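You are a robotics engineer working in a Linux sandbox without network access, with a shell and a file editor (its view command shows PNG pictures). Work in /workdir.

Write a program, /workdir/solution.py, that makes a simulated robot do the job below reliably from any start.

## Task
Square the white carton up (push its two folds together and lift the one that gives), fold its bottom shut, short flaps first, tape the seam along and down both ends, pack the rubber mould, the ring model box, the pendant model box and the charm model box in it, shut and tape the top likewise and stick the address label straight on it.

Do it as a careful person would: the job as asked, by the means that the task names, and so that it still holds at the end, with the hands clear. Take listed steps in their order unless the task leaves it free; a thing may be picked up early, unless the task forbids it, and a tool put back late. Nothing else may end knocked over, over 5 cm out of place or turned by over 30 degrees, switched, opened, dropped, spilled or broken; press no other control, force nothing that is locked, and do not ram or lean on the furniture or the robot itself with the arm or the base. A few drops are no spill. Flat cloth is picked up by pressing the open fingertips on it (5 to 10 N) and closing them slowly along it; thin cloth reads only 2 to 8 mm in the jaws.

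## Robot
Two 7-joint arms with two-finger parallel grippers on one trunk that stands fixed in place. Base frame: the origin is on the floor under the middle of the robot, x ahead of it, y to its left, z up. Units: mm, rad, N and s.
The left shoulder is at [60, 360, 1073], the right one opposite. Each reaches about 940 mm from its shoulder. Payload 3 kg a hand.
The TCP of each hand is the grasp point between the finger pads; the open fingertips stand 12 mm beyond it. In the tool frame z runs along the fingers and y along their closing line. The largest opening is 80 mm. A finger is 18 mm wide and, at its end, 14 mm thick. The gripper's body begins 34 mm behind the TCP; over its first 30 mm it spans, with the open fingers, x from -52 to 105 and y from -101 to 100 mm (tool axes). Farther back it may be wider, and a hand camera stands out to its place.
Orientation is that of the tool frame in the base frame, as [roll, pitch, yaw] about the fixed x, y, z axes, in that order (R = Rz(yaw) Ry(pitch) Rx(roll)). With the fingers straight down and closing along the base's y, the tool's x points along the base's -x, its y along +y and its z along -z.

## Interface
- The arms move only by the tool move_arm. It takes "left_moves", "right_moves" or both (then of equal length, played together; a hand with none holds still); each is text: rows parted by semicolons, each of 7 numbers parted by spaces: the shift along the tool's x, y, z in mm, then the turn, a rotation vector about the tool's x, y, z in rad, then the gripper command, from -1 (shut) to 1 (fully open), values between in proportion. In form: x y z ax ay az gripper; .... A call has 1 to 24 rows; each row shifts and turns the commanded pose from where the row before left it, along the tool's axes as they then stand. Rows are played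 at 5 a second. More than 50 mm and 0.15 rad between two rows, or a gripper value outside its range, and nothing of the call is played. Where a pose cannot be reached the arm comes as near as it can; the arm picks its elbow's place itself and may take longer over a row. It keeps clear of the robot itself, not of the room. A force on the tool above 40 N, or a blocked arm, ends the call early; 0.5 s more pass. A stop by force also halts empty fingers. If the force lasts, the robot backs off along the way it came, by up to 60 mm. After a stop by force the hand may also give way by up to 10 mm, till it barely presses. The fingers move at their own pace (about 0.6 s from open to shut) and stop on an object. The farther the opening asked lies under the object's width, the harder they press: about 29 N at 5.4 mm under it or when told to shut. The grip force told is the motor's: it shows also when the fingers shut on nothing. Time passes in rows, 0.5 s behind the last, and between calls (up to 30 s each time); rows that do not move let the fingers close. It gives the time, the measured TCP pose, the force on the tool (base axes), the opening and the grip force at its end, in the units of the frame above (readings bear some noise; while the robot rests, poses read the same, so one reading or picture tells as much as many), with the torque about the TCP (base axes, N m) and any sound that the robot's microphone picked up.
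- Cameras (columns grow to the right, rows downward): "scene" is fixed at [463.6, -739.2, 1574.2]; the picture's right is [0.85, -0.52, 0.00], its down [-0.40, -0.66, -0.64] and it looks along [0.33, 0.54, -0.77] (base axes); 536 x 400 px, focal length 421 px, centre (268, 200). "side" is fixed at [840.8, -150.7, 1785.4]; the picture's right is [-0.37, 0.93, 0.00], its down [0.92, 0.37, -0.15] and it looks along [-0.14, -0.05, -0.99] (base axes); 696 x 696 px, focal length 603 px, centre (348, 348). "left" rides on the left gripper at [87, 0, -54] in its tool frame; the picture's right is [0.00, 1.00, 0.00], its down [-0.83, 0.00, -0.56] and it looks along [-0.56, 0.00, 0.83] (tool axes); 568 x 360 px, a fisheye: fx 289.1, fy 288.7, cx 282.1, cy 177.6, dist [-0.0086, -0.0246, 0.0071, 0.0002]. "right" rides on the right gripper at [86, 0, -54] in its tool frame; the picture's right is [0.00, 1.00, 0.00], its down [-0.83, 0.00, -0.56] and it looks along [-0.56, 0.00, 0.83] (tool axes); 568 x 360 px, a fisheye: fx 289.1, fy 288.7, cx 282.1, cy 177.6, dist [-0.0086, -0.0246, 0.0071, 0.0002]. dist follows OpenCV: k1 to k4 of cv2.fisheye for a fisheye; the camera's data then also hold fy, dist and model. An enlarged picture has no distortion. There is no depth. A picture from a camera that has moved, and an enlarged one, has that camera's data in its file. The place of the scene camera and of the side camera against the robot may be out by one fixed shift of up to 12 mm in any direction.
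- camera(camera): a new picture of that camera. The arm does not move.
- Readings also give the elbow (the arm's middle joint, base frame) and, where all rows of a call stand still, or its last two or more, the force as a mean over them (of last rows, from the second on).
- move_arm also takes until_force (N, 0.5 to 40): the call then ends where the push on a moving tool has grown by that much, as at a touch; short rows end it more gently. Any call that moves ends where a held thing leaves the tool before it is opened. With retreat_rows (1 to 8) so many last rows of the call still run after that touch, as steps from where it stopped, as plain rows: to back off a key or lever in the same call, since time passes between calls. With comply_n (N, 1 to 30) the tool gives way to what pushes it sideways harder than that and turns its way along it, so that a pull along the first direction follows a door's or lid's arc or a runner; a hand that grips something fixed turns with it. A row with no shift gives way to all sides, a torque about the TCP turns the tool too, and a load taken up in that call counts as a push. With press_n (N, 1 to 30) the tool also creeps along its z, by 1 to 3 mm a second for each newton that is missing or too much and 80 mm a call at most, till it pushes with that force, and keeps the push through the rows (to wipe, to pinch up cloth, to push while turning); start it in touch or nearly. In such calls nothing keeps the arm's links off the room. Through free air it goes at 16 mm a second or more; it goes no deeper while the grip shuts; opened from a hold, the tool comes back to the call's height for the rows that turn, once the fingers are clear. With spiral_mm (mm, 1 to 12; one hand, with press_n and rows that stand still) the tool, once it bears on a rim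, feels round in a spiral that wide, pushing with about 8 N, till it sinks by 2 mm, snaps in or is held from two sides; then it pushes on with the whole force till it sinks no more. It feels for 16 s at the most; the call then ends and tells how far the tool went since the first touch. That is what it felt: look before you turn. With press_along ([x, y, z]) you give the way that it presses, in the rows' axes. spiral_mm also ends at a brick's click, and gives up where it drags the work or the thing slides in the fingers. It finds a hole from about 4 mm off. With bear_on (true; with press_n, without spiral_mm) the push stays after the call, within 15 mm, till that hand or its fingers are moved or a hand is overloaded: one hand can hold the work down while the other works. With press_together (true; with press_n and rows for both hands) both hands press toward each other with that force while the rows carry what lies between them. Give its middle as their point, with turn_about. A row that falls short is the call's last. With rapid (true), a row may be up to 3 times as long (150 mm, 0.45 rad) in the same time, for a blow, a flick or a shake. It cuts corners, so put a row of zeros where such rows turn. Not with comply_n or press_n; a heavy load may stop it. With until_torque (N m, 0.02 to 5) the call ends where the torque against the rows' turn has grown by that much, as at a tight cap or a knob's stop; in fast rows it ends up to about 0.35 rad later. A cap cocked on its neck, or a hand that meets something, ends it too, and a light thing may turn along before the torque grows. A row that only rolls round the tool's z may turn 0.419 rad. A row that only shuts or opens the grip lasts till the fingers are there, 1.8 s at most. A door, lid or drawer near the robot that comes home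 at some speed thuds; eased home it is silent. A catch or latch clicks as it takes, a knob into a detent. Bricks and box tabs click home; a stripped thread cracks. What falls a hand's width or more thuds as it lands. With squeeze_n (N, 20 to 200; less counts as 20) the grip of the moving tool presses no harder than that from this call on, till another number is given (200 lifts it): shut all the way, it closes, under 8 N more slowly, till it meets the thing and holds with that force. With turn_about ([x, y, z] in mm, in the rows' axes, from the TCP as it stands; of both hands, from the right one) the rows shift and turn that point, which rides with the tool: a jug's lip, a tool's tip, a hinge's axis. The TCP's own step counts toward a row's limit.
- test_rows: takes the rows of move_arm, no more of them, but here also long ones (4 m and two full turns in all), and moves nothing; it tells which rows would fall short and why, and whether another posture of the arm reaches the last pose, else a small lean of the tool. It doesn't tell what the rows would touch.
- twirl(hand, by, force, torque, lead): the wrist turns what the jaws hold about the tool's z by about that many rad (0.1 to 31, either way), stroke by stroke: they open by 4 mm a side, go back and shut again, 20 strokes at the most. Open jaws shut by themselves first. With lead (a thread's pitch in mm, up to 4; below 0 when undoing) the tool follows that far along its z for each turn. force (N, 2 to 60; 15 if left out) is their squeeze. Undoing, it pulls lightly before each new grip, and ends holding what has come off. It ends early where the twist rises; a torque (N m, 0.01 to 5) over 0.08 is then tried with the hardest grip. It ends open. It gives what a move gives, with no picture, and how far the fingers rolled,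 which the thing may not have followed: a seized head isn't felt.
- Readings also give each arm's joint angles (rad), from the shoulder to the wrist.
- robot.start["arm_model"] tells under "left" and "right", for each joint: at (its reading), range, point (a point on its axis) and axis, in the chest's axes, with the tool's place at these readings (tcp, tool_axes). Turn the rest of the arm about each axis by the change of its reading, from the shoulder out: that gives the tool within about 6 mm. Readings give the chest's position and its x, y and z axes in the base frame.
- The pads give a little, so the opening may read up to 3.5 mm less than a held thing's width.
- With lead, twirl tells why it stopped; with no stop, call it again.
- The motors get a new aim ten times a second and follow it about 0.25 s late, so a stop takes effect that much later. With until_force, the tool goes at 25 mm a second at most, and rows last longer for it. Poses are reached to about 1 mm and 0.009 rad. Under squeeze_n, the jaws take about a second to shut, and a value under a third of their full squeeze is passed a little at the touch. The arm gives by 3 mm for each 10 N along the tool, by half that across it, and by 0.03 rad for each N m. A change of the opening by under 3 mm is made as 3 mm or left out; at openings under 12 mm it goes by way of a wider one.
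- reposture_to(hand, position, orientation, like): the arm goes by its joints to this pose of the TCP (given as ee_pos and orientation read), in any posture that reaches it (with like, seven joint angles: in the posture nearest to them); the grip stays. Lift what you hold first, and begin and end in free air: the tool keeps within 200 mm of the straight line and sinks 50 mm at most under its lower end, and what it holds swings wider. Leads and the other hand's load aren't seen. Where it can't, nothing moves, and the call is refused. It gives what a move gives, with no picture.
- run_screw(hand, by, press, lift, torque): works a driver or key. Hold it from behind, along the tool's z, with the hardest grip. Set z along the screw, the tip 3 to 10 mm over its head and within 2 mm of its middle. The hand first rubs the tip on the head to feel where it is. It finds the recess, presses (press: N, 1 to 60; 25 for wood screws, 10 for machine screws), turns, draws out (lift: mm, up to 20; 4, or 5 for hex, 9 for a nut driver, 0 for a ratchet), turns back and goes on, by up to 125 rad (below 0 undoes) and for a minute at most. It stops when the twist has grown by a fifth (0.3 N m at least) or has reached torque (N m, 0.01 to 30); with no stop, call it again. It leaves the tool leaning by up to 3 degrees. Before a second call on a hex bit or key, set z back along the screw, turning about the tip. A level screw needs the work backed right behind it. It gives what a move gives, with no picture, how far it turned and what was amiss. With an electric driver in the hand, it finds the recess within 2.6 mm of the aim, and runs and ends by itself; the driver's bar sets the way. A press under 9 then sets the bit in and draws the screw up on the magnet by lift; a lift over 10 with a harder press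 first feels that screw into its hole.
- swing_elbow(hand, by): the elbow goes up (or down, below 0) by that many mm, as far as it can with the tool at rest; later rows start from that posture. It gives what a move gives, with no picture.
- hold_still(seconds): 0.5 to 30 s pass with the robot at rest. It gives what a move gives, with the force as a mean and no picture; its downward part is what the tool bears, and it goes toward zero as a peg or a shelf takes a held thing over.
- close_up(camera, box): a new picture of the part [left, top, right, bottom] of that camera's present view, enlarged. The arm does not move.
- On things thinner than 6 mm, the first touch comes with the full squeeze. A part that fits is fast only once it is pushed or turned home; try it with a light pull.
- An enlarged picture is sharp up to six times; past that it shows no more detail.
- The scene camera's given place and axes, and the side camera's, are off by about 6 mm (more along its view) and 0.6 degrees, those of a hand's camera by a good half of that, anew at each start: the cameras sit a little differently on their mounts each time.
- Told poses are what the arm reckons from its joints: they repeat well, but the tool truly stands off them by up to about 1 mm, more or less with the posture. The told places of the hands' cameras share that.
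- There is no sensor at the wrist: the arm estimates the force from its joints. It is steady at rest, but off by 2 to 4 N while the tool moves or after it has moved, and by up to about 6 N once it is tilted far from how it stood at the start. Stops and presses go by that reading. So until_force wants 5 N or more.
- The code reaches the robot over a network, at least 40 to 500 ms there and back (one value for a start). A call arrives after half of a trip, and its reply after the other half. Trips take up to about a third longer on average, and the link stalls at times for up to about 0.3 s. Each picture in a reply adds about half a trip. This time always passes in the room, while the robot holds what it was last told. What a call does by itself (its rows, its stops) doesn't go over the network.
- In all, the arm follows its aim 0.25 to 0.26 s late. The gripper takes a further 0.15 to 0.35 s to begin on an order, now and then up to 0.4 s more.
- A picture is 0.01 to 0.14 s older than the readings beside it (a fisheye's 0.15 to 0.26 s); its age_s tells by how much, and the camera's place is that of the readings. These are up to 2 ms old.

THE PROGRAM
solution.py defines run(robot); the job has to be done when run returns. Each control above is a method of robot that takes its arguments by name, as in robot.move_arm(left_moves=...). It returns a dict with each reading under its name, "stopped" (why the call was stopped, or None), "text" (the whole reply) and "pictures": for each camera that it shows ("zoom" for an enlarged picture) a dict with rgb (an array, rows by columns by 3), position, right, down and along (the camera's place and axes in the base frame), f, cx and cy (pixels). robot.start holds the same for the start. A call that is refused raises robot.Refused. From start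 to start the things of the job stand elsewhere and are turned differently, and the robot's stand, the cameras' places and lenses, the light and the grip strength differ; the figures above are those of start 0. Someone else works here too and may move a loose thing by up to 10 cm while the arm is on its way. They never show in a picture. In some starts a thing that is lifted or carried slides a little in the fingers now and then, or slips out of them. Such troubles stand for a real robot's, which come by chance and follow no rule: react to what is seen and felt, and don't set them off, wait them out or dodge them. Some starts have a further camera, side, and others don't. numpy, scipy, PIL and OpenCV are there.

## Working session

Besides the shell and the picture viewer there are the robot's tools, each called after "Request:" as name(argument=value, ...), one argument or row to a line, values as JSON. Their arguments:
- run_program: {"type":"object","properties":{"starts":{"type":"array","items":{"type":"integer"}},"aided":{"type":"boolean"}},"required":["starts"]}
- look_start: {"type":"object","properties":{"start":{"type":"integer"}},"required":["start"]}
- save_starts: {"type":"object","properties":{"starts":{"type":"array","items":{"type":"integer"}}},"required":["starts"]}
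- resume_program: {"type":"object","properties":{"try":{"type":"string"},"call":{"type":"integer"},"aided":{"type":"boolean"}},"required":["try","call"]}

Start 0 reads:
time: 0.0
left_ee_pos: [653.3, 188.4, 1001.8]
left_orientation: [3.141, 0.0, -3.141]
left_force: [0.0, 0.0, 0.0]
left_moment: [0.0, 0.0, 0.0]
left_opening: 80.0
left_finger_force: 0.1
left_joint angles: [0.202, 0.276, 0.086, 1.888, -0.028, 0.979, 0.3]
left_elbow: [220.1, 320.0, 1355.2]
right_ee_pos: [459.1, -286.0, 996.6]
right_orientation: [3.142, -0.001, -3.142]
right_force: [0.0, 0.0, 0.0]
right_moment: [0.0, 0.0, 0.0]
right_opening: 80.0
right_finger_force: 0.1
right_joint angles: [0.101, -0.326, 0.082, 2.627, 0.035, 0.843, 0.155]
right_elbow: [35.8, -355.9, 1398.8]
chest position: [-0.2, -0.1, 1073.1]
chest axes: [[1.0, 0.0004, 0.0], [-0.0004, 1.0, 0.0], [0.0, 0.0, 1.0]]
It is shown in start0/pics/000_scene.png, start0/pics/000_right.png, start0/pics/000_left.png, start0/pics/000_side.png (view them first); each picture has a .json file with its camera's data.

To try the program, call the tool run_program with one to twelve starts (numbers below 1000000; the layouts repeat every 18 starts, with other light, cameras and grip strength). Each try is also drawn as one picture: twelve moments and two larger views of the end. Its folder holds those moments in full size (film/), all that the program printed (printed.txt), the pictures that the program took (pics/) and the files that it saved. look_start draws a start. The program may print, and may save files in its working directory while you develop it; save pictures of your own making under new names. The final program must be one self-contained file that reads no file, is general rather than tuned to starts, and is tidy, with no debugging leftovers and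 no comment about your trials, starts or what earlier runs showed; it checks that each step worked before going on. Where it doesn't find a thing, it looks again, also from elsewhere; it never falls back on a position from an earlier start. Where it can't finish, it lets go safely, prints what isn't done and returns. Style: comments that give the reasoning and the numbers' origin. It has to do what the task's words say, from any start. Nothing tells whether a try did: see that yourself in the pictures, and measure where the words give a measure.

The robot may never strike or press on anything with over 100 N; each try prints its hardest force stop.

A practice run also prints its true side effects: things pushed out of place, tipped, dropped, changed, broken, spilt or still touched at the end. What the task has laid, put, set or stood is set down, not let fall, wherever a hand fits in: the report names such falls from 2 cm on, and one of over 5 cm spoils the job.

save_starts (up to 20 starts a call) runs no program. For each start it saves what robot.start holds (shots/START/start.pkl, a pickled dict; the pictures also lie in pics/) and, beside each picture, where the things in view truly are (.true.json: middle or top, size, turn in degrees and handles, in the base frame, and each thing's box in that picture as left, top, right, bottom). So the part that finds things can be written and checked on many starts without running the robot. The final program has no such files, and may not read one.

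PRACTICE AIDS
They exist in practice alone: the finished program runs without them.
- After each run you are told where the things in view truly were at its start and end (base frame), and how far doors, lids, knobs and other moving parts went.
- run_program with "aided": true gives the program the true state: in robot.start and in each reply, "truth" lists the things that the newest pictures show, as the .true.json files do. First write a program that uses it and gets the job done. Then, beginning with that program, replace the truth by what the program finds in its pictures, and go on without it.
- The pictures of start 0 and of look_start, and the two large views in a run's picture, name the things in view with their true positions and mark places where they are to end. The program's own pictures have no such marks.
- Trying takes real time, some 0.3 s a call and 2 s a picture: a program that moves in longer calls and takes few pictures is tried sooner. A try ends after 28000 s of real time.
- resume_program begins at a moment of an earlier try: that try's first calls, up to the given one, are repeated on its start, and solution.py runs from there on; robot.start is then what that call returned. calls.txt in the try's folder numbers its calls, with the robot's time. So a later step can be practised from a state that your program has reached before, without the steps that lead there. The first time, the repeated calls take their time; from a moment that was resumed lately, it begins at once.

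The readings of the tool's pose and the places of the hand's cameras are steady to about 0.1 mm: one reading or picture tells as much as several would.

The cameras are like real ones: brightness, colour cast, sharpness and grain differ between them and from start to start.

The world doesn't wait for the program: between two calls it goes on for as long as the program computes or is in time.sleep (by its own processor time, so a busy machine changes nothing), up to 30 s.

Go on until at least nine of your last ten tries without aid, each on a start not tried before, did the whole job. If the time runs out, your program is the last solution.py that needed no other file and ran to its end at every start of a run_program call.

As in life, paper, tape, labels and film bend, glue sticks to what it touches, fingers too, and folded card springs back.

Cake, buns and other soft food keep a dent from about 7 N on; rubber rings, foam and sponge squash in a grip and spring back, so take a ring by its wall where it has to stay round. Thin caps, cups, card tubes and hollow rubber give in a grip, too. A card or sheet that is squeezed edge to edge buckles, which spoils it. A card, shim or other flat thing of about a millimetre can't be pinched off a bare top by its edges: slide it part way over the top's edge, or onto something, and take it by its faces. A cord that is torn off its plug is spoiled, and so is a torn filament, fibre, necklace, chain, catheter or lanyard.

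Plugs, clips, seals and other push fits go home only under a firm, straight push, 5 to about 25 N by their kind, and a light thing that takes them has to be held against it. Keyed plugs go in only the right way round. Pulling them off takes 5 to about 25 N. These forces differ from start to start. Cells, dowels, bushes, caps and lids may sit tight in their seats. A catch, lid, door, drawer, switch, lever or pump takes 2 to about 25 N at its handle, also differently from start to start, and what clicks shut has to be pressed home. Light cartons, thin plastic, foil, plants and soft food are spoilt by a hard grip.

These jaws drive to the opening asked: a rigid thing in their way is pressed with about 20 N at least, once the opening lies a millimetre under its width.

```bash
cd /workdir; ls -laR . | head -50; nproc; free -g; python3 -V
```

```text
.:
total 16
drwxr-xr-x  4 agent agent 4096 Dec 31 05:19 .
drwxr-xr-x 22 root  root  4096 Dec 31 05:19 ..
drwxr-xr-x  2 agent agent 4096 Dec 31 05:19 pics
drwxr-xr-x  3 agent agent 4096 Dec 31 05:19 start0

./pics:
total 8
drwxr-xr-x 2 agent agent 4096 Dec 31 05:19 .
drwxr-xr-x 4 agent agent 4096 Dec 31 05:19 ..

./start0:
total 12
drwxr-xr-x 3 agent agent 4096 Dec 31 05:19 .
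drwxr-xr-x 4 agent agent 4096 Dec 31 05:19 ..
drwxr-xr-x 2 agent agent 4096 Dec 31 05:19 pics

./start0/pics:
total 1572
drwxr-xr-x 2 agent agent   4096 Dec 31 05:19 .
drwxr-xr-x 3 agent agent   4096 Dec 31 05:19 ..
-rw-r--r-- 1 agent agent    268 Jan  1  1970 000_left.json
-rw-r--r-- 1 agent agent 283218 Jan  1  1970 000_left.png
-rw-r--r-- 1 agent agent    271 Jan  1  1970 000_right.json
-rw-r--r-- 1 agent agent 324434 Jan  1  1970 000_right.png
-rw-r--r-- 1 agent agent    197 Jan  1  1970 000_scene.json
-rw-r--r-- 1 agent agent 346339 Jan  1  1970 000_scene.png
-rw-r--r-- 1 agent agent    196 Jan  1  1970 000_side.json
-rw-r--r-- 1 agent agent 620034 Jan  1  1970 000_side.png
2
               total        used        free      shared  buff/cache   available
Mem:               3           0           3           0           0           3
Swap:              0           0           0
Python 3.13.15
```

View /workdir/start0/pics/000_scene.png

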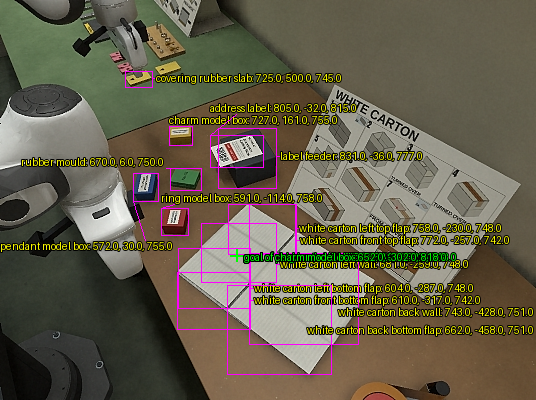

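View /workdir/start0/pics/000_side.png

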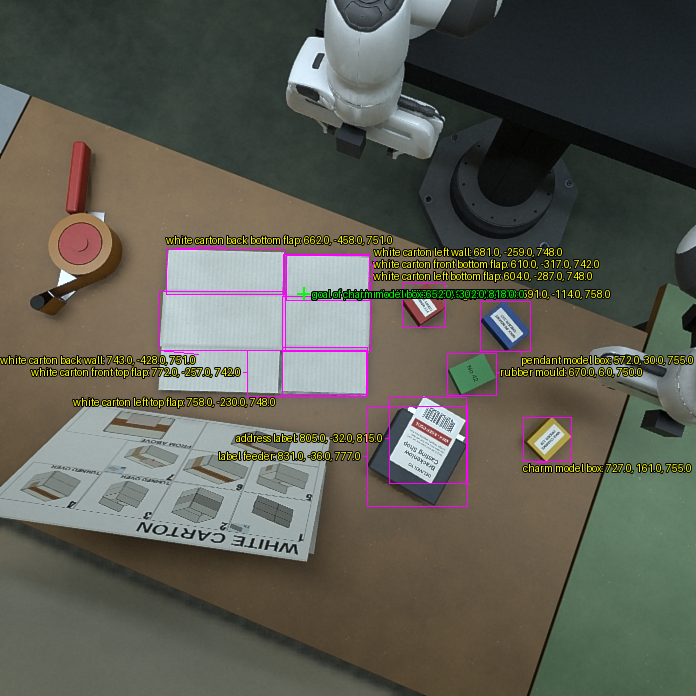

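View /workdir/start0/pics/000_left.png

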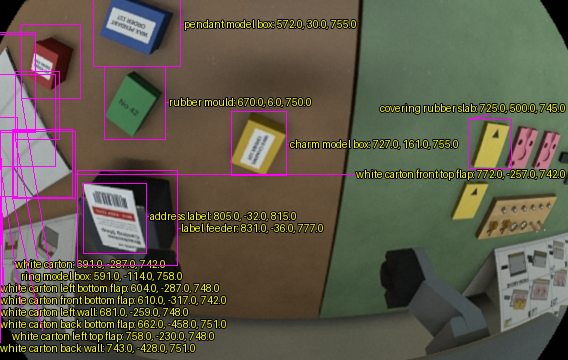

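View /workdir/start0/pics/000_right.png

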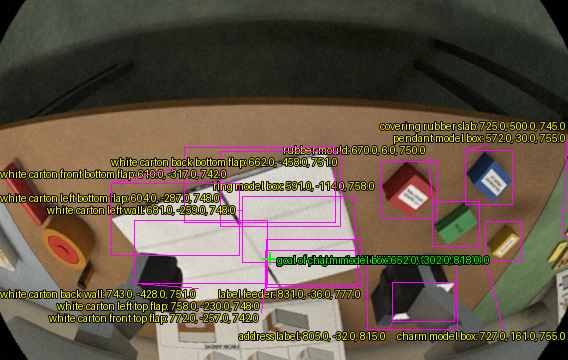

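Request:
save_starts(
  starts=[0,1,2,3,4,5,6,7,8,9,10,11,12,13,14,15,16,17],
)

```text
shots/0: start.pkl, pics/000_scene.true.json, pics/000_right.true.json, pics/000_left.true.json, pics/000_side.true.json
shots/1: start.pkl, pics/000_scene.true.json, pics/000_right.true.json, pics/000_left.true.json, pics/000_side.true.json
shots/2: start.pkl, pics/000_scene.true.json, pics/000_right.true.json, pics/000_left.true.json, pics/000_side.true.json
shots/3: start.pkl, pics/000_scene.true.json, pics/000_right.true.json, pics/000_left.true.json, pics/000_side.true.json
shots/4: start.pkl, pics/000_scene.true.json, pics/000_right.true.json, pics/000_left.true.json, pics/000_side.true.json
shots/5: start.pkl, pics/000_scene.true.json, pics/000_right.true.json, pics/000_left.true.json, pics/000_side.true.json
shots/6: start.pkl, pics/000_scene.true.json, pics/000_right.true.json, pics/000_left.true.json, pics/000_side.true.json
shots/7: start.pkl, pics/000_scene.true.json, pics/000_right.true.json, pics/000_left.true.json, pics/000_side.true.json
shots/8: start.pkl, pics/000_scene.true.json, pics/000_right.true.json, pics/000_left.true.json, pics/000_side.true.json
shots/9: start.pkl, pics/000_scene.true.json, pics/000_right.true.json, pics/000_left.true.json, pics/000_side.true.json
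shots/10: start.pkl, pics/000_scene.true.json, pics/000_right.true.json, pics/000_left.true.json, pics/000_side.true.json
shots/11: start.pkl, pics/000_scene.true.json, pics/000_right.true.json, pics/000_left.true.json, pics/000_side.true.json
shots/12: start.pkl, pics/000_scene.true.json, pics/000_right.true.json, pics/000_left.true.json, pics/000_side.true.json
shots/13: start.pkl, pics/000_scene.true.json, pics/000_right.true.json, pics/000_left.true.json, pics/000_side.true.json
shots/14: start.pkl, pics/000_scene.true.json, pics/000_right.true.json, pics/000_left.true.json, pics/000_side.true.json
shots/15: start.pkl, pics/000_scene.true.json, pics/000_right.true.json, pics/000_left.true.json, pics/000_side.true.json
shots/16: start.pkl, pics/000_scene.true.json, pics/000_right.true.json, pics/000_left.true.json, pics/000_side.true.json
shots/17: start.pkl, pics/000_scene.true.json, pics/000_right.true.json, pics/000_left.true.json, pics/000_side.true.json
```

```bash
cd /workdir; ls shots/0 shots/0/pics; cat shots/0/pics/000_side.true.json; echo; python3 -c "
import pickle
d=pickle.load(open('shots/0/start.pkl','rb'))
for k,v in d.items():
    if k=='pictures':
        for c,p in v.items(): print(c,{a:(b if a!='rgb' else b.shape) for a,b in p.items()})
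    else: print(k,':',v)
"; pip list 2>/dev/null
```

```text
shots/0:
pics
start.pkl

shots/0/pics:
000_left.json
000_left.png
000_left.true.json
000_right.json
000_right.png
000_right.true.json
000_scene.json
000_scene.png
000_scene.true.json
000_side.json
000_side.png
000_side.true.json
{"time_s": 0.0, "things": [{"name": "white carton", "centre": [691.0, -287.0, 742.0], "size": [210.0, 96.0, 4.0], "yaw": -70.0, "tilt": 0, "foot_top_z": [740.0, 743.0]}, {"name": "rubber mould", "centre": [670.0, 6.0, 750.0], "size": [48.0, 66.0, 21.0], "yaw": 47.0, "tilt": 0, "foot_top_z": [740.0, 761.0], "box": [447, 353, 496, 395]}, {"name": "white carton inside", "top": [652.0, -302.0, 818.0], "size": [198.0, 138.0], "yaw": -70.0}, {"name": "ring model box", "centre": [591.0, -114.0, 758.0], "size": [52.0, 52.0, 36.0], "yaw": 56.0, "tilt": 0, "foot_top_z": [740.0, 776.0], "box": [402, 283, 445, 327]}, {"name": "pendant model box", "centre": [572.0, 30.0, 755.0], "size": [70.0, 48.0, 30.0], "yaw": -119.0, "tilt": 0, "foot_top_z": [740.0, 770.0], "box": [480, 301, 530, 351]}, {"name": "charm model box", "centre": [727.0, 161.0, 755.0], "size": [60.0, 45.0, 30.0], "yaw": -25.0, "tilt": 0, "foot_top_z": [740.0, 770.0], "box": [523, 417, 571, 461]}, {"name": "address label", "centre": [805.0, -32.0, 815.0], "size": [76.0, 114.0, 0.0], "yaw": -98.0, "tilt": 0, "foot_top_z": [814.0, 816.0], "box": [389, 397, 466, 483]}, {"name": "white carton left bottom flap", "centre": [604.0, -287.0, 748.0], "handles": [[584.0, -320.0, 749.0]], "moves": "turns", "axis": [0.35, -0.94, 0.03], "pivot": [639.0, -274.0, 748.0], "now": 0.0, "shut_open": [90.0, 0.0], "box": [286, 255, 369, 300]}, {"name": "white carton front bottom flap", "centre": [610.0, -317.0, 742.0], "handles": [[571.0, -295.0, 742.0]],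 "moves": "turns", "axis": [-0.35, 0.94, 0.0], "pivot": [646.0, -304.0, 742.0], "now": 0.0, "shut_open": [90.0, 0.0], "box": [283, 254, 369, 296]}, {"name": "white carton left wall", "centre": [681.0, -259.0, 748.0], "moves": "turns", "axis": [-0.94, -0.35, 0.0], "pivot": [707.0, -329.0, 749.0], "now": 2.0, "shut_open": [90.0, 0.0], "box": [282, 296, 370, 351]}, {"name": "white carton back bottom flap", "centre": [662.0, -458.0, 751.0], "handles": [[646.0, -500.0, 751.0]], "moves": "turns", "axis": [0.35, -0.94, 0.0], "pivot": [698.0, -444.0, 751.0], "now": 0.0, "shut_open": [90.0, 0.0], "box": [166, 249, 284, 294]}, {"name": "label feeder", "centre": [831.0, -36.0, 777.0], "size": [120.0, 118.0, 75.0], "yaw": -98.0, "tilt": 0, "foot_top_z": [740.0, 815.0], "box": [367, 406, 467, 506]}, {"name": "white carton left top flap", "centre": [758.0, -230.0, 748.0], "handles": [[786.0, -220.0, 748.0]], "moves": "turns", "axis": [-0.35, 0.94, -0.03], "pivot": [722.0, -244.0, 748.0], "now": 0.0, "shut_open": [90.0, 0.0], "box": [282, 347, 367, 394]}, {"name": "white carton back wall", "centre": [743.0, -428.0, 751.0], "moves": "turns", "axis": [-0.94, -0.35, 0.0], "pivot": [780.0, -526.0, 749.0], "now": 178.0, "shut_open": [90.0, 0.0], "box": [159, 291, 285, 350]}, {"name": "white carton front top flap", "centre": [772.0, -257.0, 742.0], "handles": [[800.0, -247.0, 742.0]], "moves": "turns", "axis": [0.35, -0.94, 0.0], "pivot": [736.0, -270.0, 742.0], "now": 0.0, "shut_open": [90.0, 0.0], "box": [247, 350, 366, 396]}, {"name": "covering rubber slab", "centre": [725.0, 500.0, 745.0], "size": [48.0, 73.0, 10.0], "yaw": -90.0, "tilt": 0, "foot_top_z": [740.0, 750.0]}]}
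stopped : None
text : time: 0.0
left_ee_pos: [653.3, 188.4, 1001.8]
left_orientation: [3.141, 0.0, -3.141]
left_force: [0.0, 0.0, 0.0]
left_moment: [0.0, 0.0, 0.0]
left_opening: 80.0
left_finger_force: 0.1
left_joint angles: [0.202, 0.276, 0.086, 1.888, -0.028, 0.979, 0.3]
left_elbow: [220.1, 320.0, 1355.2]
right_ee_pos: [459.1, -286.0, 996.6]
right_orientation: [3.142, -0.001, -3.142]
right_force: [0.0, 0.0, 0.0]
right_moment: [0.0, 0.0, 0.0]
right_opening: 80.0
right_finger_force: 0.1
right_joint angles: [0.101, -0.326, 0.082, 2.627, 0.035, 0.843, 0.155]
right_elbow: [35.8, -355.9, 1398.8]
chest position: [-0.2, -0.1, 1073.1]
chest axes: [[1.0, 0.0004, 0.0], [-0.0004, 1.0, 0.0], [0.0, 0.0, 1.0]]
time : 0.0
left_ee_pos : [653.3, 188.4, 1001.8]
left_orientation : [3.141, 0.0, -3.141]
left_force : [0.0, 0.0, 0.0]
left_moment : [0.0, 0.0, 0.0]
left_opening : 80.0
left_finger_force : 0.1
left_joint angles : [0.202, 0.276, 0.086, 1.888, -0.028, 0.979, 0.3]
left_elbow : [220.1, 320.0, 1355.2]
right_ee_pos : [459.1, -286.0, 996.6]
right_orientation : [3.142, -0.001, -3.142]
right_force : [0.0, 0.0, 0.0]
right_moment : [0.0, 0.0, 0.0]
right_opening : 80.0
right_finger_force : 0.1
right_joint angles : [0.101, -0.326, 0.082, 2.627, 0.035, 0.843, 0.155]
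right_elbow : [35.8, -355.9, 1398.8]
chest position : [-0.2, -0.1, 1073.1]
chest axes : [[1.0, 0.0004, 0.0], [-0.0004, 1.0, 0.0], [0.0, 0.0, 1.0]]
scene {'position': array([ 463.6, -739.2, 1574.2]), 'right': array([ 0.8544, -0.5196,  0.    ]), 'down': array([-0.4006, -0.6587, -0.6369]), 'along': array([ 0.3309,  0.5442, -0.7709]), 'f': 421.2, 'cx': 268.0, 'cy': 200.0, 'age_s': 0.085, 'rgb': (400, 536, 3)}
right {'position': array([ 371.9, -285.3, 1049.7]), 'right': array([-9.0e-04,  1.0e+00, -1.2e-03]), 'down': array([0.8279, 0.0014, 0.5609]), 'along': array([ 5.609e-01, -5.000e-04, -8.280e-01]), 'f': 289.1, 'cx': 282.1, 'cy': 177.6, 'fy': 288.7, 'dist': array([-0.0086, -0.0246,  0.0071,  0.0002]), 'model': 'fisheye', 'age_s': 0.21, 'rgb': (360, 568, 3)}
left {'position': array([ 566.6,  188.4, 1056. ]), 'right': array([-0.001,  1.   , -0.001]), 'down': array([0.8265, 0.0014, 0.563 ]), 'along': array([ 5.630e-01, -2.000e-04, -8.265e-01]), 'f': 289.1, 'cx': 282.1, 'cy': 177.6, 'fy': 288.7, 'dist': array([-0.0086, -0.0246,  0.0071,  0.0002]), 'model': 'fisheye', 'age_s': 0.171, 'rgb': (360, 568, 3)}
side {'position': array([ 840.8, -150.7, 1785.4]), 'right': array([-0.3703,  0.9289,  0.    ]), 'down': array([ 0.9189,  0.3663, -0.1466]), 'along': array([-0.1362, -0.0543, -0.9892]), 'f': 603.1, 'cx': 348.0, 'cy': 348.0, 'age_s': 0.09, 'rgb': (696, 696, 3)}
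arm_model : {'left': {'at': [0.20246, 0.27559, 0.08552, 1.88862, -0.02775, 0.97843, 0.30089], 'range': [[-2.86234, 2.86234], [-1.72788, 1.72788], [-2.86234, 2.86234], [0.10472, 3.03687], [-2.86234, 2.86234], [-0.57596, 3.12414], [-3.64774, 2.07694]], 'point': [[60.0, 360.0, 0.0], [60.0, 360.0, 0.0], [144.2, 342.7, 304.1], [220.3, 319.9, 281.7], [569.3, 214.2, 135.8], [569.3, 214.2, 135.8], [653.3, 188.1, 28.8]], 'axis': [[0.0, 0.0, -1.0], [0.2011, 0.9796, 0.0], [-0.2665, 0.0547, -0.9623], [0.2809, 0.9594, -0.0232], [-0.7925, 0.2456, 0.5582], [0.2959, 0.9552, -0.0002], [-0.0001, 0.0002, 1.0]], 'slides': [False, False, False, False, False, False, False], 'tcp': [653.4, 188.1, -71.2], 'tool_axes': [[-1.0, -0.0004, -0.0001], [-0.0004, 1.0, -0.0002], [0.0001, -0.0002, -1.0]]}, 'right': {'at': [0.10123, -0.32638, 0.08273, 2.62672, 0.03526, 0.84299, 0.15586], 'range': [[-2.86234, 2.86234], [-1.72788, 1.72788], [-2.86234, 2.86234], [0.10472, 3.03687], [-2.86234, 2.86234], [-0.57596, 3.12414], [-3.64774, 2.07694]], 'point': [[60.0, -360.0, 0.0], [60.0, -360.0, 0.0], [-40.8, -370.2, 299.3], [36.0, -355.6, 325.7], [372.5, -299.7, 130.9], [372.5, -299.7, 130.9], [459.2, -286.1, 23.7]], 'axis': [[0.0, 0.0, 1.0], [-0.1011, 0.9949, 0.0], [-0.3189, -0.0324, 0.9472], [-0.1787, 0.9835, -0.0265], [0.7359, 0.1157, -0.6671], [-0.1555, 0.9878, -0.0002], [-0.0024, -0.0006, -1.0]], 'slides': [False, False, False, False, False, False, False], 'tcp': [458.9, -286.1, -76.3], 'tool_axes': [[-1.0, -0.0004, 0.0024], [-0.0004, 1.0, -0.0006], [-0.0024, -0.0006, -1.0]]}}
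```

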